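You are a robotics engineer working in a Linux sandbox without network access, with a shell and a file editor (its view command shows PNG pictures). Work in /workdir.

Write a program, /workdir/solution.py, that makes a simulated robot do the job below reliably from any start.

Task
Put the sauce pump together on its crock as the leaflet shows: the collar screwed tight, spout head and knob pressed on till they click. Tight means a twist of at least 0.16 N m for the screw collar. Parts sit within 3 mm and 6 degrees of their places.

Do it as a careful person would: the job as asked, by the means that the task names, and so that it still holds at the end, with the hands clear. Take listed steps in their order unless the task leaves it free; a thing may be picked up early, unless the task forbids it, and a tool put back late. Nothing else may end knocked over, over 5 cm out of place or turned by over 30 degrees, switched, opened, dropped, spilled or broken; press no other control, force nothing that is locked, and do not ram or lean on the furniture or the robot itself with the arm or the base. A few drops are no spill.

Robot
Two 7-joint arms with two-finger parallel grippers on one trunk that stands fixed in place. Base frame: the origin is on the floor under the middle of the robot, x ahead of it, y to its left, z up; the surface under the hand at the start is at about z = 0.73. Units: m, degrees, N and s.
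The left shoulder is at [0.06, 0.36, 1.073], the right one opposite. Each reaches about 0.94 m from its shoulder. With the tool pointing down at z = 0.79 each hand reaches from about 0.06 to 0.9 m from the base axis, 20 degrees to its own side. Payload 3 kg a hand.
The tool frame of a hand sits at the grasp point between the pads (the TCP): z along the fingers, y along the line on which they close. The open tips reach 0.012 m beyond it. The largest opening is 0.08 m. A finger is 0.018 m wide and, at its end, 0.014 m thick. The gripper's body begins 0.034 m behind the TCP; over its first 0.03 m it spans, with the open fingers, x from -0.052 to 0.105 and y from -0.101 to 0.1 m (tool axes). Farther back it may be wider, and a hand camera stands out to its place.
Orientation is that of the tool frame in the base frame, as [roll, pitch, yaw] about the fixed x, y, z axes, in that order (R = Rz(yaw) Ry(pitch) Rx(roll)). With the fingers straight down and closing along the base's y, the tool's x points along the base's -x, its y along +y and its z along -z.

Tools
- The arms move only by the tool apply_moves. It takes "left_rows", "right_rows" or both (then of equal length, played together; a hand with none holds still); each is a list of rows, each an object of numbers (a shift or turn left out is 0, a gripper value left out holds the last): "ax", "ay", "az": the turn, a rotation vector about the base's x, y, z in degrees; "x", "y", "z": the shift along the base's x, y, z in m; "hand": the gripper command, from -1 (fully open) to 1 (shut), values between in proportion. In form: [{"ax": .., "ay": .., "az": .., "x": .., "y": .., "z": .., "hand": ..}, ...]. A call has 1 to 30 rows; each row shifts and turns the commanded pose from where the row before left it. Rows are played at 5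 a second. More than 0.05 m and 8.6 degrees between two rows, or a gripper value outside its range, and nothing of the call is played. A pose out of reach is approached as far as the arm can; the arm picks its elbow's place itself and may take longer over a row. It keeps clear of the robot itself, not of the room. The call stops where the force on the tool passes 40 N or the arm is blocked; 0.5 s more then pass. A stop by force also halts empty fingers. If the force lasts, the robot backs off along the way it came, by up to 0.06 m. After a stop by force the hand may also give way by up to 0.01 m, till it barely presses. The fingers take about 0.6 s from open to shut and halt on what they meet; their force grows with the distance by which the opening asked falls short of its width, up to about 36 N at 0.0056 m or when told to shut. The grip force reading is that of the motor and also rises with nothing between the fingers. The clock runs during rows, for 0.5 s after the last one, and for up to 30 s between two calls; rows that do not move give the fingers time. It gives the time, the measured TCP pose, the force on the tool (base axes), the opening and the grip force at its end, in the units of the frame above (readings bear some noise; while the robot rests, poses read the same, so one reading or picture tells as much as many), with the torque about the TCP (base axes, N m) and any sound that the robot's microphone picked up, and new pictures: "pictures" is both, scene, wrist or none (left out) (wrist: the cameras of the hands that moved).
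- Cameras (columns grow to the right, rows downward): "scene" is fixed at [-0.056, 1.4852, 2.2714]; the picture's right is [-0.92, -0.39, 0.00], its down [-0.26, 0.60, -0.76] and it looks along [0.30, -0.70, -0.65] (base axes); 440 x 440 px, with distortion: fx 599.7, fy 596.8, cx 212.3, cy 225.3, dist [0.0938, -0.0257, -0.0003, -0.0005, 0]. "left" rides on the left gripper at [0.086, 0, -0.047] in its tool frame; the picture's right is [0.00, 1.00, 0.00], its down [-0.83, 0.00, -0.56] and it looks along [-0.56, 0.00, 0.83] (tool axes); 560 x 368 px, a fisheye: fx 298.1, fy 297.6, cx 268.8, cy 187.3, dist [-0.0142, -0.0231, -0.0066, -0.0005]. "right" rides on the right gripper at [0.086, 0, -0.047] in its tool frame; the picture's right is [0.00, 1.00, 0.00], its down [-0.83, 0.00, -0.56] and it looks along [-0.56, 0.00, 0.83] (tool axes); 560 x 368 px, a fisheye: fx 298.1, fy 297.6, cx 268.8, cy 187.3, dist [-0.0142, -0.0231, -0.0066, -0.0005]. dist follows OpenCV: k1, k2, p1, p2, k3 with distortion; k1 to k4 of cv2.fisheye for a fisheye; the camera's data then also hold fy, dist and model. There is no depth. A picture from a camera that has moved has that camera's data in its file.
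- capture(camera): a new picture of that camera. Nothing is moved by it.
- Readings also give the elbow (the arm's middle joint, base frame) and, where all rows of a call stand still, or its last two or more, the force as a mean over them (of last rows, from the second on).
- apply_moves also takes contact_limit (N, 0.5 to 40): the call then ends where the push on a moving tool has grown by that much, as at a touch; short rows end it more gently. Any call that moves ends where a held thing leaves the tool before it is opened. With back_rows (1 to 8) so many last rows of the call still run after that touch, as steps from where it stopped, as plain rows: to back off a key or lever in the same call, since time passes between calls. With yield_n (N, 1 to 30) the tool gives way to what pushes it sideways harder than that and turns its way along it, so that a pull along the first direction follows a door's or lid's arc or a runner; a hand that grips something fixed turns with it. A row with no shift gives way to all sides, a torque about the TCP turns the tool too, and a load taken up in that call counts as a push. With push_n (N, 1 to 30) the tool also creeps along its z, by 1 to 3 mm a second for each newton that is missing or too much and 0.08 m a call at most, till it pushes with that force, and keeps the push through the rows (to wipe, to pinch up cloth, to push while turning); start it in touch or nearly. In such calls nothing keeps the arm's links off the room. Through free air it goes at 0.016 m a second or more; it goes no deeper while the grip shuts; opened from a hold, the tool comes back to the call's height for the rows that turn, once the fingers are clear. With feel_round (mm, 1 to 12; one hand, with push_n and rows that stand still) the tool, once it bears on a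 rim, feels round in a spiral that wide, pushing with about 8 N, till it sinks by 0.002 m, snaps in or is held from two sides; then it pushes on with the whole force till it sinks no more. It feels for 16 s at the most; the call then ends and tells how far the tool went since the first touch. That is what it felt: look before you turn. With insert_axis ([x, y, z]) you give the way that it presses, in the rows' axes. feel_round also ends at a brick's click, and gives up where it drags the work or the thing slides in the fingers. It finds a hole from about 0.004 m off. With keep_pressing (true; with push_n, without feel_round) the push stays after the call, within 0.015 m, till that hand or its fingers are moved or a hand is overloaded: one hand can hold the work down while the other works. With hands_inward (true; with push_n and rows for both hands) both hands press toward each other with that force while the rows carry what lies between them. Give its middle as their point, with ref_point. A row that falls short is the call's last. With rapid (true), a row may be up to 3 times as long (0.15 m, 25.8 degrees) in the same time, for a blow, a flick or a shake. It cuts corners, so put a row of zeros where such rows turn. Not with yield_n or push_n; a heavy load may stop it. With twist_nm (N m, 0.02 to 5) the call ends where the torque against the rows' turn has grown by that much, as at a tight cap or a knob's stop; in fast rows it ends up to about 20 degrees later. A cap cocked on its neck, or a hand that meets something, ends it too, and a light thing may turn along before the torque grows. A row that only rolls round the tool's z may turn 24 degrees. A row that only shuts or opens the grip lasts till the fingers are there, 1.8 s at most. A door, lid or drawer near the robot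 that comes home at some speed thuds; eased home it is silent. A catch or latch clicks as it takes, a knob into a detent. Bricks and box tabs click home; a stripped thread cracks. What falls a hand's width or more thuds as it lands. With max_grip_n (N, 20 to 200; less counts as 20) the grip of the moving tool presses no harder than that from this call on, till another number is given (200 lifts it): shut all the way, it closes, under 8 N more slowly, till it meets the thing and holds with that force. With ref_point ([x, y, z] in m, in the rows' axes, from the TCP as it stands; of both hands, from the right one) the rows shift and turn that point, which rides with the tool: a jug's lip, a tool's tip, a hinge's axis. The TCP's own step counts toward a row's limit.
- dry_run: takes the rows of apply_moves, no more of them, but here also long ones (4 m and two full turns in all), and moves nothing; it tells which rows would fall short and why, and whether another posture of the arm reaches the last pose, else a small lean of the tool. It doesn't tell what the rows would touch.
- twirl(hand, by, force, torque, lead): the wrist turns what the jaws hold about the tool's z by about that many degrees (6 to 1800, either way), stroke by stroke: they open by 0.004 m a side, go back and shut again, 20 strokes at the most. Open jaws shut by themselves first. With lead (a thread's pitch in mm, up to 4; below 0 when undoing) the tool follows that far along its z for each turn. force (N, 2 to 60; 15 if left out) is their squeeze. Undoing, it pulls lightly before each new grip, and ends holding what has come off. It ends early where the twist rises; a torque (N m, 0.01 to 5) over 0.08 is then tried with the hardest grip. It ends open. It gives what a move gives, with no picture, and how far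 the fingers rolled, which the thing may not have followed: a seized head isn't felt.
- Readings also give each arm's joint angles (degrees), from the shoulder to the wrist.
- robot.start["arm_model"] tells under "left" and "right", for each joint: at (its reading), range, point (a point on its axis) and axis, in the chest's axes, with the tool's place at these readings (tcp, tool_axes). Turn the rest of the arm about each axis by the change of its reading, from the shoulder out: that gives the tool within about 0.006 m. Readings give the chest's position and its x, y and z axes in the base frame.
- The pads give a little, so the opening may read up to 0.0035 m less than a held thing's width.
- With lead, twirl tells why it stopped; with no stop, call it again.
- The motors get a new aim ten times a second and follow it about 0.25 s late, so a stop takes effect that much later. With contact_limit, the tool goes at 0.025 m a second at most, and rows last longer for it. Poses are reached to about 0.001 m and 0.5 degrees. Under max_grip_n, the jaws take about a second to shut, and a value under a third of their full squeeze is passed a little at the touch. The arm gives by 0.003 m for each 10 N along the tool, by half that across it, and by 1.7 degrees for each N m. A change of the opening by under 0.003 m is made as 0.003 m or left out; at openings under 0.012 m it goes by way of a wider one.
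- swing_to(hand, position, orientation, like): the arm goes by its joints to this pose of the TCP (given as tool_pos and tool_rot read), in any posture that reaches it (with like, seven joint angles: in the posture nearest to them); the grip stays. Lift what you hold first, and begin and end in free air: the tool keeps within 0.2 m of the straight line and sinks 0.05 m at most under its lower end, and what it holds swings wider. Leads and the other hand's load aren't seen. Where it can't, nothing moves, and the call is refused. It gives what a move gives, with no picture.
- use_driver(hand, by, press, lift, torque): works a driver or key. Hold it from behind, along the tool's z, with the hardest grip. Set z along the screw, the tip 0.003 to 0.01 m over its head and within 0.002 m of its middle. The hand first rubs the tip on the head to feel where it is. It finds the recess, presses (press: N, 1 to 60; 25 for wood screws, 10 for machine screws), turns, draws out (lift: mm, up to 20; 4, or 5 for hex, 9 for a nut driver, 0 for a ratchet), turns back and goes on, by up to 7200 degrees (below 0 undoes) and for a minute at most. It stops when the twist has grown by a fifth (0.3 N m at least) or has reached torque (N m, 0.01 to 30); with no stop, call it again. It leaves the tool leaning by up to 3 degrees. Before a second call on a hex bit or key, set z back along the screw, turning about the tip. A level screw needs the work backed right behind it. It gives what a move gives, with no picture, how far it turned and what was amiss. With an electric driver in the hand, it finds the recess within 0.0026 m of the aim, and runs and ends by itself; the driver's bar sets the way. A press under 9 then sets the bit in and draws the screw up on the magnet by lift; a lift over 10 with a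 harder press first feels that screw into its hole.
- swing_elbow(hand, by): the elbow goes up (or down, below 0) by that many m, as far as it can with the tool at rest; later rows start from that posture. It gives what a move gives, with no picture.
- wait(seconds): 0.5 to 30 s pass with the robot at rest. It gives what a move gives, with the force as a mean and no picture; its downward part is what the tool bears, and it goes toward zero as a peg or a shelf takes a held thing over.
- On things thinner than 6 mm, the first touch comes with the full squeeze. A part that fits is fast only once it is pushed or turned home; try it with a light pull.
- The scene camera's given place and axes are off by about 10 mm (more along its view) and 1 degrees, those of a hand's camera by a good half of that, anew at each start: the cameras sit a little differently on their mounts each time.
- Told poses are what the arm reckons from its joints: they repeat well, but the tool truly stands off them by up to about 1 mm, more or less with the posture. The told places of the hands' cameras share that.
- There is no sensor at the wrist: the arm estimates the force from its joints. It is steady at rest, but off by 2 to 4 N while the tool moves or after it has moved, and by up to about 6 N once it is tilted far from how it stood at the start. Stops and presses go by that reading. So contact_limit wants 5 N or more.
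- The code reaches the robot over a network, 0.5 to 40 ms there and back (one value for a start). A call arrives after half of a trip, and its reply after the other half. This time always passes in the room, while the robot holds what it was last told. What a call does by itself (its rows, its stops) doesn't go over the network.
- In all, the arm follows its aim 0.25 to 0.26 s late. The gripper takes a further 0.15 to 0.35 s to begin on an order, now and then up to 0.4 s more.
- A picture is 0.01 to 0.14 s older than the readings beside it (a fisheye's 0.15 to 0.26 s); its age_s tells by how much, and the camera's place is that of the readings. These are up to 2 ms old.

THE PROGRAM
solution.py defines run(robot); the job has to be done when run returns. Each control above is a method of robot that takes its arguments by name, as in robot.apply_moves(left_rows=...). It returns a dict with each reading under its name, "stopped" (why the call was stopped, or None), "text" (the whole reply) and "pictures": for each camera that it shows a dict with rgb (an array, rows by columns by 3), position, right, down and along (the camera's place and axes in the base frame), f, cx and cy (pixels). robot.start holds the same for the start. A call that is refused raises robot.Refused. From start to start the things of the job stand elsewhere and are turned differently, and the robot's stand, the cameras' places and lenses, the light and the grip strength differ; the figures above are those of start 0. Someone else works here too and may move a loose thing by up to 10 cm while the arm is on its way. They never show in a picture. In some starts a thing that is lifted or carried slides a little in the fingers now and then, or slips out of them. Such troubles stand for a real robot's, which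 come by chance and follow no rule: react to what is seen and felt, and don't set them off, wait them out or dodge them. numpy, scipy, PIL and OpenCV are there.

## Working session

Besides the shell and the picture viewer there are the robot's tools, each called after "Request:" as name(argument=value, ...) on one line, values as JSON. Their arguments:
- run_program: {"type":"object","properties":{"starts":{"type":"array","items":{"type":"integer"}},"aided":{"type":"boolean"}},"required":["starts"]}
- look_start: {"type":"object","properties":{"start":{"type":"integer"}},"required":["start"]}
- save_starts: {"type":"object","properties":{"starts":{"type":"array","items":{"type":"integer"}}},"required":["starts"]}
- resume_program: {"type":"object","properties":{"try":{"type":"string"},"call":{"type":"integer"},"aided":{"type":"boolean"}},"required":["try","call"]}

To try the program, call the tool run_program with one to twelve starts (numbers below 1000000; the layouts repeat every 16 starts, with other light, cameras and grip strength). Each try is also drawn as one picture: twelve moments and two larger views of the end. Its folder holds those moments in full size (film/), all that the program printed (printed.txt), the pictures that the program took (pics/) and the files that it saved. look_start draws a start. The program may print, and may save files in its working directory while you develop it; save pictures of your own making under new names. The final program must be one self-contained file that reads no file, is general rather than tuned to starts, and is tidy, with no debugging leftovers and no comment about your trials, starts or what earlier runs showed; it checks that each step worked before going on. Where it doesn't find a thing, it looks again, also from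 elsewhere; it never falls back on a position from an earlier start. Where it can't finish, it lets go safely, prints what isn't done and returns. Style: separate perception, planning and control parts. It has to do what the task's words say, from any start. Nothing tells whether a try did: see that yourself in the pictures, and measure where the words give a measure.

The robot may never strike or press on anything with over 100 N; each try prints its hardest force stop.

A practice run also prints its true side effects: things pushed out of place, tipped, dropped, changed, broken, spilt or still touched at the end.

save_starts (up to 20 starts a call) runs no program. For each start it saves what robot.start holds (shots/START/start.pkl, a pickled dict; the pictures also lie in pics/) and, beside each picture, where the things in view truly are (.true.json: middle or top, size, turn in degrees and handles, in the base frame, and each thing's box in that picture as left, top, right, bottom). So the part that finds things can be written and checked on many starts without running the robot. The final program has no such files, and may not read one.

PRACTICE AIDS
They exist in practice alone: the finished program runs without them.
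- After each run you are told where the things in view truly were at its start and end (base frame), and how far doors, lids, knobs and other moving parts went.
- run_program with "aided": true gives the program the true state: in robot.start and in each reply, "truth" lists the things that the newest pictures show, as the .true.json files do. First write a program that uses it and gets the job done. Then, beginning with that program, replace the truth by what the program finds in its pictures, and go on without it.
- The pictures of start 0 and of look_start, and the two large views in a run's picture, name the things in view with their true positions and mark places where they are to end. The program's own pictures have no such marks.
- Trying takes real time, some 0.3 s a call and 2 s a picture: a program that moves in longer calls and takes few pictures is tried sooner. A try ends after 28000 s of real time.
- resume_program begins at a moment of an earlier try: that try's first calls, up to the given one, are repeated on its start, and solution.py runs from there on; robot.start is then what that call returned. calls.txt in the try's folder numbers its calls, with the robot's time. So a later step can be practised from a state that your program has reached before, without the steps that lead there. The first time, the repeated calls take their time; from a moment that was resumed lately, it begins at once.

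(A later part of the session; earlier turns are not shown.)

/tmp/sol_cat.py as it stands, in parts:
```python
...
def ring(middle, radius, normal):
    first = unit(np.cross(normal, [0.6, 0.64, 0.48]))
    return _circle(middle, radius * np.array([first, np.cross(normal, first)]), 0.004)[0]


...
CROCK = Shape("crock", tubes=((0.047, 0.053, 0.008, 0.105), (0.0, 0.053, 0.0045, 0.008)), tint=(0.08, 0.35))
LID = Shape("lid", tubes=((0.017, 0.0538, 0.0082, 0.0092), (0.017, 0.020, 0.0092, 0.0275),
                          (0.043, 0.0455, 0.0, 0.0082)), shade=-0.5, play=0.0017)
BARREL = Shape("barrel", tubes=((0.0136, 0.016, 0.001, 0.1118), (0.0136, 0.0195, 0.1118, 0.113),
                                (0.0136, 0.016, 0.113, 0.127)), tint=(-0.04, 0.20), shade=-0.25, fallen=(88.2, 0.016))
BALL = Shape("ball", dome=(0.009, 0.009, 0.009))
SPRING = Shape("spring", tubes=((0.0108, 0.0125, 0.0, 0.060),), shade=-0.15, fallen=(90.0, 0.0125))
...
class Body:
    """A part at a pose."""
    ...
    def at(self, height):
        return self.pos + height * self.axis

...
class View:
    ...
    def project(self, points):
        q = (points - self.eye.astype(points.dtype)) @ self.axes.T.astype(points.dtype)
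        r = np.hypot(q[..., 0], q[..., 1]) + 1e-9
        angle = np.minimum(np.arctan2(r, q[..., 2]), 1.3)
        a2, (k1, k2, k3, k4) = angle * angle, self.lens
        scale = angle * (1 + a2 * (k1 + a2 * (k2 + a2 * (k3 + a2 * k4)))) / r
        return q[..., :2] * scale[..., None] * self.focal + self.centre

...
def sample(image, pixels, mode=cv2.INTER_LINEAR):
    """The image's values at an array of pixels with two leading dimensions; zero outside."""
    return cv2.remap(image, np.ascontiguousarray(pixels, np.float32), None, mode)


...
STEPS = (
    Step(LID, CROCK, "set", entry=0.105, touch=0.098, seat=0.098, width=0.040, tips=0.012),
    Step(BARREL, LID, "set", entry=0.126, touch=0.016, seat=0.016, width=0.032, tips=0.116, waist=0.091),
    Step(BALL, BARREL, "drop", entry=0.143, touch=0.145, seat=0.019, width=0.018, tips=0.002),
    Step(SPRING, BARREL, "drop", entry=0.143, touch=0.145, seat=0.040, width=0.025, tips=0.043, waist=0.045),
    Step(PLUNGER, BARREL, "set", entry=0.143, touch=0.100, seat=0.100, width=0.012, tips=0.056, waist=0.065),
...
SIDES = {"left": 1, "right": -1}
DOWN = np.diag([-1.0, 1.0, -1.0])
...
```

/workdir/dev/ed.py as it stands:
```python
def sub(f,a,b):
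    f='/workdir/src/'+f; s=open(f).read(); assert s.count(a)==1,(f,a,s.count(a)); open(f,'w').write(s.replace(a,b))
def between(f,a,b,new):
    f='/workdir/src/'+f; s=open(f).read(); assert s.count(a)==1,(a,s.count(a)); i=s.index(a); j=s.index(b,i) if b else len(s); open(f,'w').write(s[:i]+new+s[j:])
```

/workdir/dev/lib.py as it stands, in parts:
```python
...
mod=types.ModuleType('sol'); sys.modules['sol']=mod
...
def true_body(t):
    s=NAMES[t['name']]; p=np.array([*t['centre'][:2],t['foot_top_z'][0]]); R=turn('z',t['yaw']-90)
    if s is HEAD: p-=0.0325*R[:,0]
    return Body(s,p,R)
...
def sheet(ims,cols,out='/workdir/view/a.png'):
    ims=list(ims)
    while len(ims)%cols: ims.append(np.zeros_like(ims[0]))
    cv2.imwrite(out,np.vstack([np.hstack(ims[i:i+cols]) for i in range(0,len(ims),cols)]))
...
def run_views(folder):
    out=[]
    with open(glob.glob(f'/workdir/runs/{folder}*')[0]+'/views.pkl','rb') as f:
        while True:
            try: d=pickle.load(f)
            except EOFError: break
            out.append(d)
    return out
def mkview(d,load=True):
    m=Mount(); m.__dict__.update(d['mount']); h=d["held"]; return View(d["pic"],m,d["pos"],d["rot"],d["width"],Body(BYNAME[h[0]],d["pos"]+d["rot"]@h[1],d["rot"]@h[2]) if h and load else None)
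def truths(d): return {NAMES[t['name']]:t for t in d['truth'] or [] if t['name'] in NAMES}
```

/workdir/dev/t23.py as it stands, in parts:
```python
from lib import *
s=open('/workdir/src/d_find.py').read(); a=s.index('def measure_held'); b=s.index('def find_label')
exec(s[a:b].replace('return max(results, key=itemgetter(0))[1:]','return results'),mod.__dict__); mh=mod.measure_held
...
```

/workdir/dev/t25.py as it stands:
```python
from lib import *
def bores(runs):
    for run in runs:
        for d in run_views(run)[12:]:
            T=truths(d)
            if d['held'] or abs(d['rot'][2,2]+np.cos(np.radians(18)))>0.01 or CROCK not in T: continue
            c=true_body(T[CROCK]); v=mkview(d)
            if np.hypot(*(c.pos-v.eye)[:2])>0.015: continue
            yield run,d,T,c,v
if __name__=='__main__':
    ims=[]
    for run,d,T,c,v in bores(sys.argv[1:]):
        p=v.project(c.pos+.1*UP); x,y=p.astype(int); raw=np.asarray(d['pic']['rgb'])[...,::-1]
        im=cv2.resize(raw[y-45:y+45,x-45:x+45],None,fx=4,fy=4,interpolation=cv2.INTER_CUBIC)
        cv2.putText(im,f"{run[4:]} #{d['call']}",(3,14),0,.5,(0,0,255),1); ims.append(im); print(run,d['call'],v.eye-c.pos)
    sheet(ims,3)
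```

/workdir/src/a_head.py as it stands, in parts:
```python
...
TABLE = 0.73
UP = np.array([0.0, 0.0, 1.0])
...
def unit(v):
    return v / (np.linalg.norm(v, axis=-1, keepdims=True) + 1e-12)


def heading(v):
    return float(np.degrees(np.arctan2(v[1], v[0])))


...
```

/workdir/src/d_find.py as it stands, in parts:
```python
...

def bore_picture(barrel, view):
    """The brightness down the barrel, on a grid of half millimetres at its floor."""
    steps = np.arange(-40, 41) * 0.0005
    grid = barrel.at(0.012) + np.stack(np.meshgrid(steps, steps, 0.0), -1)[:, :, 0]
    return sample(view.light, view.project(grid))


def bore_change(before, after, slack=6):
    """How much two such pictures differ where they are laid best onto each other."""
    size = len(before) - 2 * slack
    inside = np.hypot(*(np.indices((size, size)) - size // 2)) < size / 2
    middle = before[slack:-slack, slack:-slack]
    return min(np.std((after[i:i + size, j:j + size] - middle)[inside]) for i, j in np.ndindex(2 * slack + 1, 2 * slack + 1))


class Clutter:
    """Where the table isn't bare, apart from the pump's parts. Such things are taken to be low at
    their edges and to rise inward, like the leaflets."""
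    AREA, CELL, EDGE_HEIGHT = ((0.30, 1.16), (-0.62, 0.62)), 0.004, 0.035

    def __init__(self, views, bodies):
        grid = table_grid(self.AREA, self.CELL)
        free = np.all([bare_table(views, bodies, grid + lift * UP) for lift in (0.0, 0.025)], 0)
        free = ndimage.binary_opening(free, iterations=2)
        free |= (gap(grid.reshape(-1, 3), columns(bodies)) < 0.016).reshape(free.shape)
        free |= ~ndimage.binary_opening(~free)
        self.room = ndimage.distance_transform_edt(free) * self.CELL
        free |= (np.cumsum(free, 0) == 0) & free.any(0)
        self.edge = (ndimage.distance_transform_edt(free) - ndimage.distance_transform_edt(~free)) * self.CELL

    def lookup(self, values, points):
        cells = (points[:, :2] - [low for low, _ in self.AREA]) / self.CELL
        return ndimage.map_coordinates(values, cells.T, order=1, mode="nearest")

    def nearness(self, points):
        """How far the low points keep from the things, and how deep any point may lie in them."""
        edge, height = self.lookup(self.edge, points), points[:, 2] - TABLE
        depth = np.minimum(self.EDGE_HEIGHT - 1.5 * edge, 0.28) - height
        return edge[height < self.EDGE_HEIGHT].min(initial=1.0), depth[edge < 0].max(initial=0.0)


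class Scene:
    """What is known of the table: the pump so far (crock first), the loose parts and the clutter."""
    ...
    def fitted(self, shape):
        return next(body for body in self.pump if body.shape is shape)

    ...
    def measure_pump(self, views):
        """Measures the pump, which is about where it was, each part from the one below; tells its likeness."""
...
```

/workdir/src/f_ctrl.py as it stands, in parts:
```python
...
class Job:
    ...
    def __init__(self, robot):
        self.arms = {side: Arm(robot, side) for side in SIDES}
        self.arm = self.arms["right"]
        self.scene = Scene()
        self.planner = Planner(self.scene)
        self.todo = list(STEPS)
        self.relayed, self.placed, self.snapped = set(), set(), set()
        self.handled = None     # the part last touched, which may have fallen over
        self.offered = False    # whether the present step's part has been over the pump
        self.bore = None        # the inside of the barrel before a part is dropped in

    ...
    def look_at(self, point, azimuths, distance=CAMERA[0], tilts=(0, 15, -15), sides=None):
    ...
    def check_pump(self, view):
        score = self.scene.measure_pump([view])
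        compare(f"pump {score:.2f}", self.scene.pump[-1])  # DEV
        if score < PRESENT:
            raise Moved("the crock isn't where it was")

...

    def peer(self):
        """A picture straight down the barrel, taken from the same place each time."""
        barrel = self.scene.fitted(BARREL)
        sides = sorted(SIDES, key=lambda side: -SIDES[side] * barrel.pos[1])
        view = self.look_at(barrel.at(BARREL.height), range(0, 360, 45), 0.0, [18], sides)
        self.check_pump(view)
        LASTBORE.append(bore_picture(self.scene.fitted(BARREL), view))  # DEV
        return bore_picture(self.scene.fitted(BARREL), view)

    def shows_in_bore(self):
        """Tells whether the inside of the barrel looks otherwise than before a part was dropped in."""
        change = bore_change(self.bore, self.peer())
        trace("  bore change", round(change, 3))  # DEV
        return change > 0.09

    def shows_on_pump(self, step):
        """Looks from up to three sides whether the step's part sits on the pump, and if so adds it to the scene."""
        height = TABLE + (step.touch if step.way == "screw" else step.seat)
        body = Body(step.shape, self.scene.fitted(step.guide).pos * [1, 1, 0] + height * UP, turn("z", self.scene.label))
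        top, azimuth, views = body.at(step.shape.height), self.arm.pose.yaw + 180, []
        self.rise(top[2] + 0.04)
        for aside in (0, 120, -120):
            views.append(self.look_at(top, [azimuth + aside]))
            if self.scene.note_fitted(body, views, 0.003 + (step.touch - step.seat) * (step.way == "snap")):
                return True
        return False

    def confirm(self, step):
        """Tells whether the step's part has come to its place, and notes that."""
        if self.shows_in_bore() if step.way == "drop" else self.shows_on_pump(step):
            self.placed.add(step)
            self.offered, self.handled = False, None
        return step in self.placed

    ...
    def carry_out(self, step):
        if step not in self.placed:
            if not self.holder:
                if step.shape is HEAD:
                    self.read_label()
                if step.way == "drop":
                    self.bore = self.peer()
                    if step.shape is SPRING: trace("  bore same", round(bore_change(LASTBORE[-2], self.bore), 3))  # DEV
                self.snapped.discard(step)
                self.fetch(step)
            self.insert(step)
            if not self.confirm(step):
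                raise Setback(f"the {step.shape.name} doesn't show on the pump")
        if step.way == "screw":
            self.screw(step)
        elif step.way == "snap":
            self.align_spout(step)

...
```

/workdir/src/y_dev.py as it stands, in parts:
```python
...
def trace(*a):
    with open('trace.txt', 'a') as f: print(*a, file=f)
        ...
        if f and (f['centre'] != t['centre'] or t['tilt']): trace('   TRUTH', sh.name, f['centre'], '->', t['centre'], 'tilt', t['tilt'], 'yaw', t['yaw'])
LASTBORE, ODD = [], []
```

```bash
cd /workdir/dev; cat t26.py; cat > t35.py <<'EOF'
from lib import *
mod.trace=lambda *a:None
def bore_views(run):
    out=[]
    for d in run_views(run):
        tilt=np.degrees(np.arctan2(-(d['rot']@DOWN)[2,0],(d['rot']@DOWN)[2,2]))
        if abs(tilt-18)<1 and not d['held']: out.append(d)
    return out
if __name__=='__main__':
    ims=[]
    for run in ['023_start32','023_start19','023_start22','023_start23','022_start36','022_start37']:
        D=bore_views(run)
        for d in D[:4]:
            v=mkview(d); T=truths(d); c=true_body(T[LID]); b=Body(BARREL,c.pos*[1,1,0]+(TABLE+.016)*UP)
            print(run,d['call'],d['arm'],v.eye.round(4)-b.pos*[1,1,0],round(heading(d['rot'][:,1])))
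            steps=np.arange(-60,61)*0.0005; grid=b.at(0.012)+np.stack(np.meshgrid(steps,steps,0.0),-1)[:,:,0]
            ims.append(cv2.resize(np.clip(sample(v.rgb,v.project(grid))*1.3,0,255).astype('u1')[...,::-1],(200,200),interpolation=cv2.INTER_CUBIC))
    sheet(ims,8)
EOF
rm -f ../view/a.png; python t35.py
```

```text
from t25 import *
for r in sys.argv[1:]:
  last=None
  for run,d,T,c,v in bores([r]):
    S=Scene(); S.pump=[c]+[Body(s.shape,c.pos+s.seat*UP) for s in STEPS[:2]]
    s0=S.measure_pump([v]); b=S.pump[-1]
    on=[s.shape.name for s in STEPS[2:4] if s.shape in T and np.hypot(*(true_body(T[s.shape]).pos-c.pos)[:2])<0.005]
    p=bore_picture(b,v)
    if last: print(run,last[0],'->',d['call'],last[2],len(on),d['arm'],round(bore_change(last[1],p),3))
    last=(d['call'],p,len(on))
023_start32 87 right [ 0.0089 -0.0025  0.9892] -135
023_start32 113 right [ 0.0089 -0.0025  0.9872] -135
023_start32 115 right [ 0.0091 -0.0027  0.9879] -135
023_start32 142 right [ 0.0091 -0.0033  0.988 ] -135
023_start19 123 left [0.0013 0.002  0.991 ] -45
023_start19 153 left [0.0012 0.0019 0.9913] -45
023_start19 158 left [0.0018 0.0033 0.9916] -45
023_start19 189 left [2.000e-04 3.700e-03 9.902e-01] -45
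023_start22 83 left [-0.0012  0.0011  0.9907] 0
023_start22 114 left [-0.0027  0.0024  0.9903] 0
023_start22 116 left [-0.0012  0.0035  0.9899] 0
023_start22 143 left [-0.0017  0.0032  0.9912] 0
023_start23 83 left [ 0.0123 -0.001   0.9773] 45
023_start23 114 left [ 0.0095 -0.0025  0.9784] 45
023_start23 116 left [ 0.0124 -0.0027  0.9771] 45
023_start23 143 left [ 0.0111 -0.0024  0.9771] 45
022_start36 83 left [5.000e-04 4.600e-03 9.858e-01] -45
022_start36 109 left [0.0014 0.0039 0.9853] -45
022_start36 111 left [0.0014 0.0039 0.9853] -45
022_start36 138 left [0.0016 0.0044 0.9854] -45
022_start37 86 right [-0.002  -0.002   0.9759] -135
022_start37 112 right [-0.001  -0.0015  0.9758] -135
022_start37 114 right [-0.0011 -0.0027  0.9762] -135
022_start37 141 right [-0.0012 -0.0018  0.9758] -135
```

View /workdir/view/a.png

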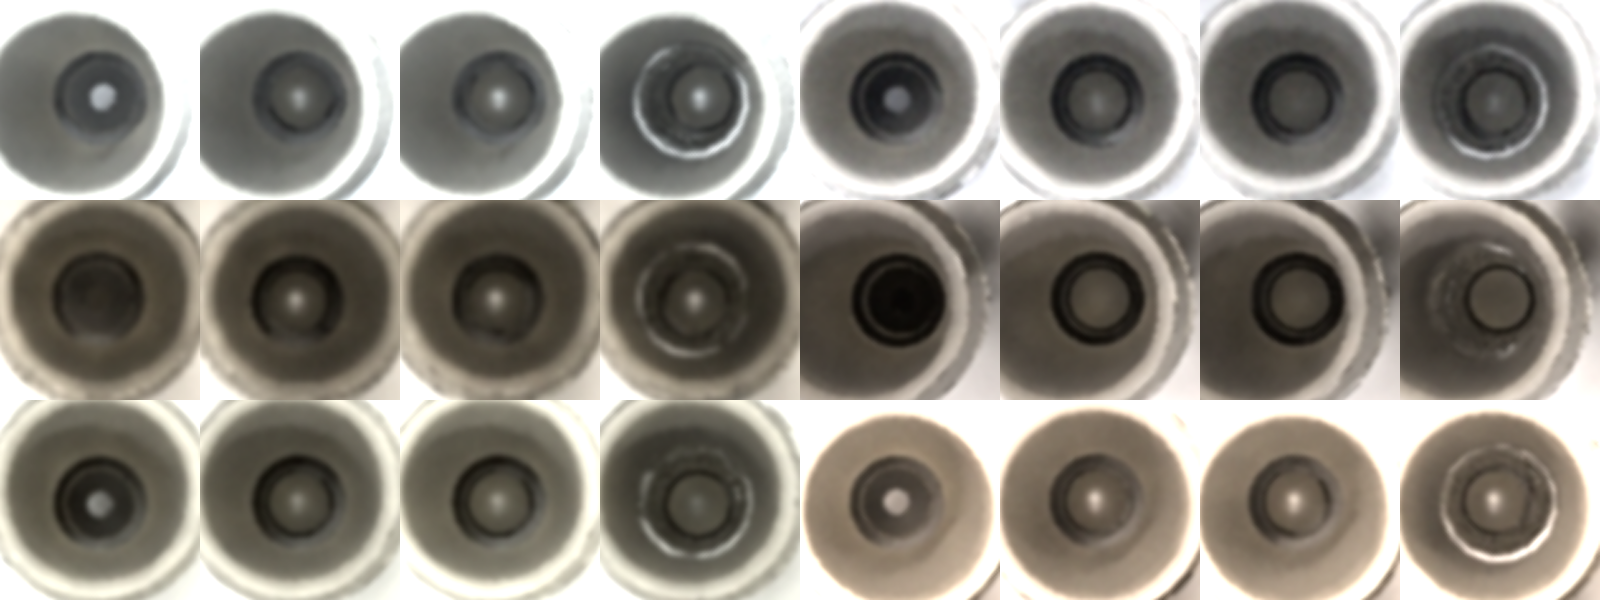

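```bash
cd /workdir/dev; cat > t36.py <<'EOF'
from t35 import *
RUNS=['023_start32','023_start19','023_start22','023_start23','022_start36','022_start37','022_start46','021_start1','021_start2']
def data():
    for run in RUNS:
        out=[]
        for d in bore_views(run)[:4]:
            v=mkview(d); T=truths(d); c=true_body(T[LID]); c=Body(CROCK,c.pos*[1,1,0]+TABLE*UP)
            S=Scene(); S.pump=[c]+[Body(s.shape,c.pos+s.seat*UP) for s in STEPS[:2]]; S.measure_pump([v]); out.append((v,S.pump[-1]))
        yield run,out
def profile(v,b,h,radii):
    pts=np.array([[b.at(h)+r*np.array([np.cos(a),np.sin(a),0]) for a in np.linspace(0,2*np.pi,48,endpoint=False)] for r in radii])
    return sample(v.light,v.project(pts))
if __name__=='__main__':
  np.set_printoptions(linewidth=200,precision=2,suppress=True)
  for run,o in data():
    print(run,[round(bore_change(bore_picture(o[i][1],o[i][0]),bore_picture(o[i+1][1],o[i+1][0])),3) for i in range(3)])
    for v,b in o:
        p=np.median(profile(v,b,.012,np.arange(0,.0125,.0015)),1); q=profile(v,b,.084,np.arange(.009,.0135,.0005))
        print('    ',p-p[-2:].mean(),'spring',np.percentile(q.max(0)-(q[0]+q[-1])/2,[25,50,75]))
EOF
python t36.py
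```

```text
023_start32 [np.float32(0.112), np.float32(0.078), np.float32(0.206)]
     [ 0.72  0.72  0.54 -0.   -0.14 -0.12 -0.09 -0.04  0.04] spring [0.01 0.09 0.26]
     [ 0.72  0.64  0.41  0.2   0.11  0.06 -0.04 -0.04  0.04] spring [0.02 0.1  0.23]
     [ 0.73  0.62  0.35  0.12  0.03 -0.01 -0.09 -0.05  0.05] spring [0.03 0.08 0.25]
     [ 0.99  0.87  0.55  0.3   0.21  0.18 -0.03 -0.07  0.07] spring [0.32 0.66 0.79]
023_start19 [np.float32(0.266), np.float32(0.09), np.float32(0.213)]
     [ 0.71  0.69  0.58  0.16 -0.23 -0.2  -0.2   0.05 -0.05] spring [0.11 0.29 0.38]
     [ 0.93  0.84  0.7   0.61  0.56  0.5   0.19  0.06 -0.06] spring [0.15 0.23 0.34]
     [ 0.59  0.57  0.54  0.5   0.46  0.41  0.08  0.01 -0.01] spring [0.12 0.16 0.29]
     [ 0.61  0.5   0.37  0.32  0.3   0.25 -0.07 -0.13  0.13] spring [0.13 0.39 0.56]
023_start22 [np.float32(0.286), np.float32(0.126), np.float32(0.184)]
     [ 0.01  0.02 -0.01 -0.07 -0.07 -0.07 -0.03  0.07 -0.07] spring [0.24 0.29 0.33]
     [ 1.45  1.3   1.    0.74  0.61  0.53  0.29  0.06 -0.06] spring [0.22 0.27 0.44]
     [ 1.2   1.06  0.77  0.52  0.37  0.28  0.14  0.12 -0.12] spring [0.17 0.23 0.27]
     [ 1.12  0.97  0.67  0.39  0.26  0.22  0.12 -0.02  0.02] spring [0.22 0.37 0.49]
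023_start23 [np.float32(0.55), np.float32(0.143), np.float32(0.346)]
     [-0.74 -0.71 -0.63 -0.44 -0.47 -0.53 -0.45  0.19 -0.19] spring [0.03 0.16 0.58]
     [ 0.91  0.9   0.85  0.79  0.75  0.7   0.32  0.1  -0.1 ] spring [0.02 0.28 0.46]
     [ 0.91  0.9   0.85  0.81  0.76  0.72  0.33  0.13 -0.13] spring [0.02 0.04 0.42]
     [ 0.27  0.26  0.27  0.29  0.33  0.35 -0.03 -0.22  0.22] spring [0.11 0.16 0.29]
022_start36 [np.float32(0.243), np.float32(0.019), np.float32(0.232)]
     [ 0.85  0.85  0.64  0.13 -0.16 -0.16 -0.1   0.09 -0.09] spring [0.12 0.16 0.24]
     [ 1.04  0.95  0.74  0.58  0.51  0.43  0.15  0.05 -0.05] spring [0.12 0.15 0.24]
     [ 1.03  0.93  0.73  0.57  0.5   0.43  0.12  0.03 -0.03] spring [0.12 0.15 0.22]
     [ 0.6   0.54  0.41  0.34  0.33  0.31 -0.   -0.11  0.11] spring [0.18 0.38 0.59]
022_start37 [np.float32(0.167), np.float32(0.068), np.float32(0.203)]
     [ 0.66  0.66  0.56 -0.06 -0.23 -0.22 -0.15 -0.02  0.02] spring [0.08 0.21 0.32]
     [ 1.01  0.85  0.5   0.27  0.19  0.14  0.04 -0.03  0.03] spring [0.04 0.16 0.23]
     [ 1.02  0.85  0.48  0.33  0.25  0.19  0.01 -0.06  0.06] spring [0.05 0.12 0.26]
     [ 0.95  0.78  0.46  0.27  0.22  0.2  -0.02 -0.05  0.05] spring [0.27 0.37 0.77]
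022_start46 [np.float32(0.311), np.float32(0.018), np.float32(0.223)]
     [-0.48 -0.43 -0.28 -0.23 -0.24 -0.22 -0.2  -0.11  0.11] spring [0.07 0.19 0.42]
     [ 0.61  0.57  0.51  0.44  0.4   0.36  0.08 -0.09  0.09] spring [0.09 0.14 0.24]
     [ 0.62  0.6   0.53  0.46  0.42  0.38  0.1  -0.08  0.08] spring [0.1  0.14 0.25]
     [ 0.29  0.31  0.32  0.33  0.35  0.31  0.12 -0.11  0.11] spring [0.28 0.45 0.65]Traceback (most recent call last):
  File "/workdir/dev/t36.py", line 16, in <module>
    print(run,[round(bore_change(bore_picture(o[i][1],o[i][0]),bore_picture(o[i+1][1],o[i+1][0])),3) for i in range(3)])
                                                                            ~^^^^^
IndexError: list index out of range
```

```bash
cd /workdir/dev; cat t25.py | head -30; cat > t37.py <<'EOF'
from t36 import *
RUNS[:]=RUNS[:7]
A=np.linspace(0,2*np.pi,60,endpoint=False); C=np.stack([np.cos(A),np.sin(A),0*A],1)
def band(v,b,h,radii,w,slack):
    best=[]
    for dx,dy in itertools.product(np.arange(-slack,slack+1e-6,.0004),repeat=2):
        pts=b.at(h)+[dx,dy,0]+np.array(radii)[:,None,None]*C
        L=sample(v.light,v.project(pts)); best.append(np.median(np.array(w)@L))
    return max(best)
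def ridge(v,b,h,r,d,slack):
    best=[]
    for dx,dy in itertools.product(np.arange(-slack,slack+1e-6,.0004),repeat=2):
        pts=b.at(h)+[dx,dy,0]+np.array([r-d,r,r+d])[:,None,None]*C
        L=sample(v.light,v.project(pts)); best.append(np.clip(L[1]-np.maximum(L[0],L[2]),0,.3).mean())
    return max(best)
np.set_printoptions(linewidth=200,precision=3,suppress=True)
for run,o in data():
    print(run,'ball',np.array([band(v,b,.012,[.006,.0095],[1,-1],.0012) for v,b in o]),'ridge',np.array([ridge(v,b,.084,.0115,.0014,.0016) for v,b in o]),np.array([ridge(v,b,.084,.011,.0014,.0016) for v,b in o]),np.array([ridge(v,b,.084,.011,.001,.0016) for v,b in o]))
EOF
python t37.py
```

```text
from lib import *
def bores(runs):
    for run in runs:
        for d in run_views(run)[12:]:
            T=truths(d)
            if d['held'] or abs(d['rot'][2,2]+np.cos(np.radians(18)))>0.01 or CROCK not in T: continue
            c=true_body(T[CROCK]); v=mkview(d)
            if np.hypot(*(c.pos-v.eye)[:2])>0.015: continue
            yield run,d,T,c,v
if __name__=='__main__':
    ims=[]
    for run,d,T,c,v in bores(sys.argv[1:]):
        p=v.project(c.pos+.1*UP); x,y=p.astype(int); raw=np.asarray(d['pic']['rgb'])[...,::-1]
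        im=cv2.resize(raw[y-45:y+45,x-45:x+45],None,fx=4,fy=4,interpolation=cv2.INTER_CUBIC)
        cv2.putText(im,f"{run[4:]} #{d['call']}",(3,14),0,.5,(0,0,255),1); ims.append(im); print(run,d['call'],v.eye-c.pos)
    sheet(ims,3)
023_start32 ball [-0.047  0.165  0.174  0.352] ridge [0.009 0.006 0.006 0.226] [0.014 0.01  0.008 0.184] [0.009 0.007 0.007 0.147]
023_start19 ball [-0.048  0.488  0.499  0.472] ridge [0.016 0.009 0.013 0.194] [0.022 0.014 0.022 0.199] [0.019 0.015 0.02  0.158]
023_start22 ball [-0.026  0.491  0.321  0.24 ] ridge [0.046 0.029 0.036 0.197] [0.053 0.037 0.045 0.178] [0.037 0.025 0.03  0.1  ]
023_start23 ball [-0.017  0.65   0.646  0.619] ridge [0.012 0.011 0.004 0.064] [0.022 0.012 0.005 0.09 ] [0.017 0.009 0.005 0.058]
022_start36 ball [-0.106  0.483  0.486  0.476] ridge [0.03  0.022 0.021 0.189] [0.045 0.03  0.031 0.201] [0.032 0.025 0.025 0.133]
022_start37 ball [-0.035  0.262  0.393  0.313] ridge [0.02  0.015 0.006 0.217] [0.025 0.024 0.017 0.199] [0.019 0.014 0.009 0.152]
022_start46 ball [-0.065  0.521  0.52   0.489] ridge [0.023 0.018 0.019 0.243] [0.038 0.027 0.027 0.217] [0.028 0.021 0.021 0.139]
```

```bash
cd /workdir/dev; python - <<'EOF'
from ed import *
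between('d_find.py','def bore_picture','class Clutter','''def bore_sign(shape, barrel, view):
    """How strongly a picture down the barrel shows the ball, as a light disc, or the spring, as a bright ring."""
    circle, signs = unit(ring(np.zeros(3), 0.04, UP)), []
    height, radii = (0.012, [0.006, 0.0095]) if shape is BALL else (0.084, [0.0101, 0.0115, 0.0129])
    for x, y in itertools.product(np.linspace(-0.0016, 0.0016, 9), repeat=2):
        light = sample(view.light, view.project(barrel.at(height) + [x, y, 0.0] + np.multiply.outer(radii, circle)))
        if shape is BALL:
            signs.append(0.3 * np.median(light[0] - light[1]))
        else:
            signs.append(np.clip(light[1] - np.maximum(light[0], light[2]), 0.0, 0.3).mean())
    return max(signs)


''')
between('f_ctrl.py','    def peer(self)','    def shows_on_pump','''    def peer(self, shape):
        """Looks straight down the barrel, from the same place each time; tells how strongly a part shows there."""
        barrel = self.scene.fitted(BARREL)
        sides = sorted(SIDES, key=lambda side: -SIDES[side] * barrel.pos[1])
        view = self.look_at(barrel.at(BARREL.height), range(0, 360, 45), 0.0, [18], sides)
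        self.check_pump(view)
        trace("  bore", shape.name, round(float(bore_sign(shape, self.scene.fitted(BARREL), view)), 3))  # DEV
        return bore_sign(shape, self.scene.fitted(BARREL), view)

''')
sub('f_ctrl.py','if self.shows_in_bore() if step.way == "drop" else self.shows_on_pump(step):','if self.peer(step.shape) > self.bore + 0.025 if step.way == "drop" else self.shows_on_pump(step):')
sub('f_ctrl.py','''                    self.bore = self.peer()
                    if step.shape is SPRING: trace("  bore same", round(bore_change(LASTBORE[-2], self.bore), 3))  # DEV
''','''                    self.bore = self.peer(step.shape)
''')
sub('f_ctrl.py','''self.bore = None        # the inside of the barrel before a part is dropped in''','''self.bore = None        # how strongly a part showed in the barrel before it was dropped in''')
sub('y_dev.py','LASTBORE, ODD = [], []','ODD = []')
EOF
cat > t38.py <<'EOF'
from t36 import *
RUNS[:]=RUNS[:7]
for run,o in data(): print(run,[round(float(bore_sign(BALL,b,v)),3) for v,b in o],[round(float(bore_sign(SPRING,b,v)),3) for v,b in o])
EOF
python t38.py; cd ..; ./build.sh dev
```

```text
023_start32 [0.001, 0.058, 0.057, 0.107] [0.009, 0.006, 0.006, 0.226]
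023_start19 [-0.014, 0.147, 0.15, 0.144] [0.016, 0.009, 0.013, 0.194]
023_start22 [-0.0, 0.148, 0.099, 0.086] [0.045, 0.03, 0.036, 0.198]
023_start23 [-0.003, 0.191, 0.196, 0.187] [0.013, 0.011, 0.004, 0.064]
022_start36 [0.005, 0.145, 0.144, 0.142] [0.031, 0.022, 0.021, 0.189]
022_start37 [-0.002, 0.084, 0.114, 0.094] [0.02, 0.015, 0.006, 0.217]
022_start46 [-0.014, 0.153, 0.156, 0.146] [0.023, 0.018, 0.019, 0.243]
1922 solution.py
```

Request:
run_program(starts=[104,105,106,107,108,109,111,100], aided=true)

```text
start 104: the program ran to its end; ended at 648 s after 387 calls; force stops 0; side effects: none; picture: runs/024_start104/film.png
truly, at the start (base frame, m): sauce crock middle [0.656, -0.032, 0.782], turned -140.0 degrees; crock lid middle [0.728, 0.134, 0.744], turned 148.0 degrees; pump barrel middle [0.79, -0.137, 0.794], turned 163.0 degrees; valve ball middle [0.532, -0.081, 0.739], turned 30.0 degrees; pump spring middle [0.605, 0.169, 0.76], turned 44.0 degrees; pump plunger middle [0.512, -0.005, 0.774], turned 42.0 degrees; screw collar middle [0.579, 0.094, 0.747], turned -85.0 degrees; spout head middle [0.684, -0.222, 0.747], turned 143.0 degrees; push knob middle [0.494, 0.182, 0.74], turned -172.0 degrees; small parts board middle [0.55, -0.188, 0.742], turned -90.0 degrees; crank grip middle [0.6, 0.325, 0.752], turned -90.0 degrees; crank nut middle [0.67, 0.325, 0.741], turned -90.0 degrees; can lid middle [0.65, 0.43, 0.743], turned -90.0 degrees; churn crank middle [0.55, 0.435, 0.753], turned -90.0 degrees; large tier middle [0.56, -0.397, 0.743], turned -90.0 degrees; churn bridge middle [0.65, 0.54, 0.737], turned 0.0 degrees
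truly, at the end (base frame, m): sauce crock middle [0.657, -0.032, 0.782], turned -147.0 degrees; crock lid middle [0.656, -0.031, 0.842], turned 117.0 degrees; pump plunger middle [0.656, -0.031, 0.874], turned 2.0 degrees; screw collar middle [0.656, -0.031, 0.859], turned -111.0 degrees; spout head middle [0.639, -0.004, 0.924], turned -148.0 degrees; push knob middle [0.656, -0.031, 0.942], turned 70.0 degrees; tier spacer middle [0.54, -0.528, 0.738], turned -90.0 degrees; churn crank middle [0.55, 0.435, 0.753], turned -90.0 degrees; large tier middle [0.56, -0.397, 0.743], turned -90.0 degrees; tier spacer middle [0.54, -0.608, 0.738], turned -90.0 degrees; crank grip middle [0.6, 0.325, 0.752], turned -90.0 degrees; can lid middle [0.65, 0.43, 0.743], turned -90.0 degrees; churn bridge middle [0.65, 0.54, 0.737], turned 0.0 degrees
The pump is put together.

start 105: the program ran to its end; ended at 776 s after 428 calls; force stops 0; side effects: none; picture: runs/024_start105/film.png
truly, at the start (base frame, m): sauce crock middle [0.596, -0.046, 0.782], turned 99.0 degrees; crock lid middle [0.641, 0.145, 0.744], turned -7.0 degrees; pump barrel middle [0.664, -0.256, 0.794], turned -133.0 degrees; valve ball middle [0.573, -0.297, 0.739], turned 53.0 degrees; pump spring middle [0.697, -0.196, 0.76], turned -57.0 degrees; pump plunger middle [0.77, -0.2, 0.774], turned -57.0 degrees; screw collar middle [0.708, 0.002, 0.747], turned 175.0 degrees; spout head middle [0.775, -0.107, 0.747], turned 82.0 degrees; push knob middle [0.528, 0.164, 0.74], turned -75.0 degrees; large tier middle [0.56, -0.397, 0.743], turned -90.0 degrees; crank grip middle [0.6, 0.325, 0.752], turned -90.0 degrees; crank nut middle [0.67, 0.325, 0.741], turned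 -90.0 degrees; fountain basin middle [0.73, -0.382, 0.745], turned -90.0 degrees; tier spacer middle [0.54, -0.527, 0.738], turned -90.0 degrees; small parts board middle [0.55, -0.187, 0.742], turned -90.0 degrees; fountain base middle [0.69, -0.567, 0.772], turned -90.0 degrees
truly, at the end (base frame, m): sauce crock middle [0.599, -0.044, 0.782], turned 93.0 degrees; crock lid middle [0.599, -0.043, 0.842], turned -30.0 degrees; pump plunger middle [0.599, -0.043, 0.874], turned -90.0 degrees; screw collar middle [0.599, -0.043, 0.859], turned 148.0 degrees; spout head middle [0.632, -0.042, 0.923], turned 91.0 degrees; push knob middle [0.6, -0.043, 0.942], turned -122.0 degrees; tier spacer middle [0.54, -0.527, 0.738], turned -90.0 degrees; churn crank middle [0.55, 0.435, 0.753], turned -90.0 degrees; large tier middle [0.56, -0.397, 0.743], turned -90.0 degrees; tier spacer middle [0.54, -0.607, 0.738], turned -90.0 degrees; crank grip middle [0.6, 0.325, 0.752], turned -90.0 degrees; can lid middle [0.65, 0.43, 0.743], turned -90.0 degrees; churn bridge middle [0.65, 0.54, 0.737], turned 0.0 degrees
Setback: the collar slipped out of the fingers
The pump is put together.

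start 106: the program ran to its end; ended at 804 s after 432 calls; force stops 0; side effects: none; picture: runs/024_start106/film.png
truly, at the start (base frame, m): sauce crock middle [0.552, -0.03, 0.782], turned -97.0 degrees; crock lid middle [0.662, 0.128, 0.744], turned 80.0 degrees; pump barrel middle [0.696, -0.212, 0.794], turned 116.0 degrees; valve ball middle [0.673, -0.053, 0.739], turned -161.0 degrees; pump spring middle [0.755, -0.108, 0.76], turned 95.0 degrees; pump plunger middle [0.754, -0.19, 0.774], turned -170.0 degrees; screw collar middle [0.536, 0.15, 0.747], turned 61.0 degrees; spout head middle [0.763, 0.008, 0.747], turned 175.0 degrees; push knob middle [0.521, 0.081, 0.74], turned -180.0 degrees; crank grip middle [0.6, 0.325, 0.752], turned -90.0 degrees; crank nut middle [0.67, 0.325, 0.741], turned -90.0 degrees; small parts board middle [0.55, -0.187, 0.742], turned -90.0 degrees; fountain basin middle [0.73, -0.382, 0.745], turned -90.0 degrees; large tier middle [0.56, -0.397, 0.743], turned -90.0 degrees; can lid middle [0.65, 0.43, 0.743], turned -90.0 degrees; churn crank middle [0.55, 0.435, 0.753], turned -90.0 degrees
truly, at the end (base frame, m): sauce crock middle [0.555, -0.03, 0.782], turned -102.0 degrees; crock lid middle [0.555, -0.029, 0.842], turned -50.0 degrees; pump plunger middle [0.555, -0.029, 0.874], turned 113.0 degrees; screw collar middle [0.555, -0.029, 0.859], turned 40.0 degrees; spout head middle [0.523, -0.022, 0.924], turned -102.0 degrees; push knob middle [0.555, -0.029, 0.942], turned -110.0 degrees; tier spacer middle [0.54, -0.527, 0.738], turned -90.0 degrees; churn crank middle [0.55, 0.435, 0.753], turned -90.0 degrees; large tier middle [0.56, -0.397, 0.743], turned -90.0 degrees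; tier spacer middle [0.54, -0.607, 0.738], turned -90.0 degrees; crank grip middle [0.6, 0.325, 0.752], turned -90.0 degrees; can lid middle [0.65, 0.43, 0.743], turned -90.0 degrees; churn bridge middle [0.65, 0.54, 0.737], turned 0.0 degrees
Setback: the lid isn't where it was
The pump is put together.

start 107: the program ran to its end; ended at 653 s after 381 calls; force stops 0; side effects: none; picture: runs/024_start107/film.png
truly, at the start (base frame, m): sauce crock middle [0.534, 0.07, 0.782], turned 82.0 degrees; crock lid middle [0.754, 0.132, 0.744], turned 101.0 degrees; pump barrel middle [0.774, -0.108, 0.794], turned 67.0 degrees; valve ball middle [0.715, -0.003, 0.739], turned -176.0 degrees; pump spring middle [0.612, -0.053, 0.76], turned 31.0 degrees; pump plunger middle [0.589, -0.307, 0.774], turned -49.0 degrees; screw collar middle [0.633, -0.149, 0.747], turned -6.0 degrees; spout head middle [0.507, -0.064, 0.747], turned -168.0 degrees; push knob middle [0.629, 0.19, 0.74], turned -43.0 degrees; small parts board middle [0.55, -0.187, 0.742], turned -90.0 degrees; large tier middle [0.56, -0.397, 0.743], turned -90.0 degrees; crank grip middle [0.6, 0.325, 0.752], turned -90.0 degrees; crank nut middle [0.67, 0.325, 0.741], turned -90.0 degrees; churn crank middle [0.55, 0.435, 0.753], turned -90.0 degrees; fountain basin middle [0.73, -0.382, 0.745], turned -90.0 degrees; can lid middle [0.65, 0.43, 0.743], turned -90.0 degrees
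truly, at the end (base frame, m): sauce crock middle [0.543, 0.072, 0.782], turned 63.0 degrees; crock lid middle [0.543, 0.071, 0.842], turned 59.0 degrees; pump plunger middle [0.543, 0.071, 0.874], turned -80.0 degrees; screw collar middle [0.543, 0.071, 0.86], turned 5.0 degrees; spout head middle [0.572, 0.056, 0.923], turned 63.0 degrees; push knob middle [0.543, 0.07, 0.942], turned -176.0 degrees; tier spacer middle [0.54, -0.527, 0.738], turned -90.0 degrees; churn crank middle [0.55, 0.435, 0.753], turned -90.0 degrees; large tier middle [0.56, -0.397, 0.743], turned -90.0 degrees; tier spacer middle [0.54, -0.607, 0.738], turned -90.0 degrees; crank grip middle [0.6, 0.325, 0.752], turned -90.0 degrees; can lid middle [0.65, 0.43, 0.743], turned -90.0 degrees; churn bridge middle [0.65, 0.54, 0.737], turned 0.0 degrees
The pump is put together.

start 108: the program ran to its end; ended at 633 s after 380 calls; force stops 0; side effects: none; picture: runs/024_start108/film.png
truly, at the start (base frame, m): sauce crock middle [0.662, 0.138, 0.782], turned -27.0 degrees; crock lid middle [0.655, 0.295, 0.744], turned 105.0 degrees; pump barrel middle [0.767, 0.016, 0.794], turned -104.0 degrees; valve ball middle [0.51, 0.055, 0.739], turned -91.0 degrees; pump spring middle [0.743, -0.051, 0.76], turned -133.0 degrees; pump plunger middle [0.627, -0.085, 0.774], turned -87.0 degrees; screw collar middle [0.659, -0.011, 0.747], turned -36.0 degrees; spout head middle [0.51, 0.131, 0.747], turned -59.0 degrees; push knob middle [0.491, 0.266, 0.74], turned -36.0 degrees; large tier middle [0.56, -0.247, 0.743], turned -90.0 degrees; small parts board middle [0.55, -0.037, 0.742], turned -90.0 degrees; fountain basin middle [0.73, -0.232, 0.745], turned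 -90.0 degrees; crank grip middle [0.6, 0.475, 0.752], turned -90.0 degrees; tier spacer middle [0.54, -0.377, 0.738], turned -90.0 degrees; crank nut middle [0.67, 0.475, 0.741], turned -90.0 degrees; fountain base middle [0.69, -0.417, 0.772], turned -90.0 degrees
truly, at the end (base frame, m): sauce crock middle [0.665, 0.134, 0.782], turned -37.0 degrees; crock lid middle [0.665, 0.134, 0.842], turned 68.0 degrees; pump plunger middle [0.665, 0.135, 0.874], turned -150.0 degrees; screw collar middle [0.665, 0.134, 0.859], turned -56.0 degrees; spout head middle [0.645, 0.109, 0.923], turned -37.0 degrees; push knob middle [0.665, 0.135, 0.942], turned -90.0 degrees; tier spacer middle [0.54, -0.457, 0.738], turned -90.0 degrees; tier spacer middle [0.54, -0.377, 0.738], turned -90.0 degrees; crank grip middle [0.6, 0.475, 0.752], turned -90.0 degrees; churn crank middle [0.55, 0.585, 0.753], turned -90.0 degrees; crank nut middle [0.67, 0.475, 0.741], turned -90.0 degrees; can lid middle [0.65, 0.58, 0.743], turned -90.0 degrees; large tier middle [0.56, -0.247, 0.743], turned -90.0 degrees
The pump is put together.

start 109: the program ran to its end; ended at 723 s after 404 calls; force stops 0; side effects: none; picture: runs/024_start109/film.png
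truly, at the start (base frame, m): sauce crock middle [0.598, 0.127, 0.782], turned 6.0 degrees; crock lid middle [0.686, 0.276, 0.744], turned 46.0 degrees; pump barrel middle [0.698, 0.106, 0.794], turned 103.0 degrees; valve ball middle [0.61, -0.099, 0.739], turned 149.0 degrees; pump spring middle [0.613, 0.011, 0.76], turned 21.0 degrees; pump plunger middle [0.754, -0.076, 0.774], turned -152.0 degrees; screw collar middle [0.541, 0.319, 0.747], turned -1.0 degrees; spout head middle [0.73, -0.017, 0.747], turned 85.0 degrees; push knob middle [0.538, 0.238, 0.74], turned 116.0 degrees; small parts board middle [0.55, -0.038, 0.742], turned -90.0 degrees; crank grip middle [0.6, 0.475, 0.752], turned -90.0 degrees; churn crank middle [0.55, 0.585, 0.753], turned -90.0 degrees; large tier middle [0.56, -0.247, 0.743], turned -90.0 degrees; crank nut middle [0.67, 0.475, 0.741], turned -90.0 degrees; can lid middle [0.65, 0.58, 0.743], turned -90.0 degrees
truly, at the end (base frame, m): sauce crock middle [0.601, 0.124, 0.782], turned -5.0 degrees; crock lid middle [0.601, 0.124, 0.842], turned 12.0 degrees; pump plunger middle [0.601, 0.124, 0.874], turned -161.0 degrees; screw collar middle [0.601, 0.124, 0.859], turned -37.0 degrees; spout head middle [0.598, 0.092, 0.923], turned -4.0 degrees; push knob middle [0.601, 0.124, 0.942], turned 113.0 degrees; tier spacer middle [0.54, -0.458, 0.738], turned -90.0 degrees; tier spacer middle [0.54, -0.378, 0.738], turned -90.0 degrees; crank grip middle [0.6, 0.475, 0.752], turned -90.0 degrees; churn crank middle [0.55, 0.585, 0.753], turned -90.0 degrees; can lid middle [0.65, 0.58, 0.743], turned -90.0 degrees; crank nut middle [0.67, 0.475, 0.741], turned -90.0 degrees; large tier middle [0.56, -0.247, 0.743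], turned -90.0 degrees
The pump is put together.

start 111: the program ran to its end; ended at 611 s after 376 calls; force stops 0; side effects: none; picture: runs/024_start111/film.png
truly, at the start (base frame, m): sauce crock middle [0.721, -0.011, 0.782], turned -62.0 degrees; crock lid middle [0.727, 0.157, 0.744], turned -103.0 degrees; pump barrel middle [0.735, -0.213, 0.794], turned -124.0 degrees; valve ball middle [0.643, -0.127, 0.739], turned -86.0 degrees; pump spring middle [0.6, 0.07, 0.76], turned -64.0 degrees; pump plunger middle [0.838, -0.267, 0.774], turned 19.0 degrees; screw collar middle [0.501, -0.037, 0.747], turned 77.0 degrees; spout head middle [0.739, -0.142, 0.747], turned -77.0 degrees; push knob middle [0.613, 0.132, 0.74], turned -43.0 degrees; crank grip middle [0.6, 0.325, 0.752], turned -90.0 degrees; crank nut middle [0.67, 0.325, 0.741], turned -90.0 degrees; small parts board middle [0.55, -0.187, 0.742], turned -90.0 degrees; large tier middle [0.56, -0.397, 0.743], turned -90.0 degrees; can lid middle [0.65, 0.43, 0.743], turned -90.0 degrees; churn crank middle [0.55, 0.435, 0.753], turned -90.0 degrees; fountain basin middle [0.73, -0.382, 0.745], turned -90.0 degrees
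truly, at the end (base frame, m): sauce crock middle [0.729, -0.007, 0.782], turned -90.0 degrees; crock lid middle [0.728, -0.008, 0.842], turned -158.0 degrees; pump barrel middle [0.728, -0.008, 0.809], turned -152.0 degrees; valve ball middle [0.728, -0.008, 0.758], turned 109.0 degrees; pump spring middle [0.728, -0.009, 0.8], turned -158.0 degrees; pump plunger middle [0.728, -0.008, 0.874], turned -167.0 degrees; screw collar middle [0.728, -0.008, 0.859], turned 27.0 degrees; spout head middle [0.696, -0.009, 0.924], turned -89.0 degrees; push knob middle [0.728, -0.008, 0.942], turned -85.0 degrees; tier spacer middle [0.54, -0.527, 0.738], turned -90.0 degrees; churn crank middle [0.55, 0.435, 0.753], turned -90.0 degrees; large tier middle [0.56, -0.397, 0.743], turned -90.0 degrees; tier spacer middle [0.54, -0.607, 0.738], turned -90.0 degrees; crank grip middle [0.6, 0.325, 0.752], turned -90.0 degrees; can lid middle [0.65, 0.43, 0.743], turned -90.0 degrees; churn bridge middle [0.65, 0.54, 0.737], turned 0.0 degrees
The pump is put together.

start 100: the program ran to its end; ended at 770 s after 441 calls; force stops 0; side effects: none; picture: runs/024_start100/film.png
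truly, at the start (base frame, m): sauce crock middle [0.771, 0.049, 0.782], turned -94.0 degrees; crock lid middle [0.739, 0.22, 0.744], turned 179.0 degrees; pump barrel middle [0.627, 0.016, 0.794], turned -49.0 degrees; valve ball middle [0.547, 0.209, 0.739], turned 166.0 degrees; pump spring middle [0.673, 0.085, 0.76], turned -51.0 degrees; pump plunger middle [0.601, 0.087, 0.774], turned 45.0 degrees; screw collar middle [0.607, 0.254, 0.747], turned 103.0 degrees; spout head middle [0.766, -0.087, 0.747], turned -59.0 degrees; push knob middle [0.639, 0.324, 0.74], turned 13.0 degrees; small parts board middle [0.6, -0.088, 0.742], turned -90.0 degrees; large tier middle [0.61, -0.297, 0.743], turned -90.0 degrees; crank grip middle [0.65, 0.425, 0.752], turned -90.0 degrees; crank nut middle [0.72, 0.425, 0.741], turned -90.0 degrees; churn crank middle [0.6, 0.535, 0.753], turned -90.0 degrees; tier spacer middle [0.59, -0.428, 0.738], turned -90.0 degrees; fountain basin middle [0.78, -0.283, 0.745], turned -90.0 degrees
truly, at the end (base frame, m): sauce crock middle [0.777, 0.045, 0.782], turned -113.0 degrees; crock lid middle [0.776, 0.045, 0.842], turned 141.0 degrees; pump plunger middle [0.776, 0.045, 0.874], turned -74.0 degrees; screw collar middle [0.776, 0.045, 0.859], turned 78.0 degrees; spout head middle [0.747, 0.058, 0.924], turned -113.0 degrees; push knob middle [0.776, 0.045, 0.942], turned -123.0 degrees; tier spacer middle [0.59, -0.508, 0.738], turned -90.0 degrees; tier spacer middle [0.59, -0.428, 0.738], turned -90.0 degrees; churn crank middle [0.6, 0.535, 0.753], turned -90.0 degrees; crank grip middle [0.65, 0.425, 0.752], turned -90.0 degrees; large tier middle [0.61, -0.297, 0.743], turned -90.0 degrees
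Setback: the spout head isn't where it was
The pump is put together.
```

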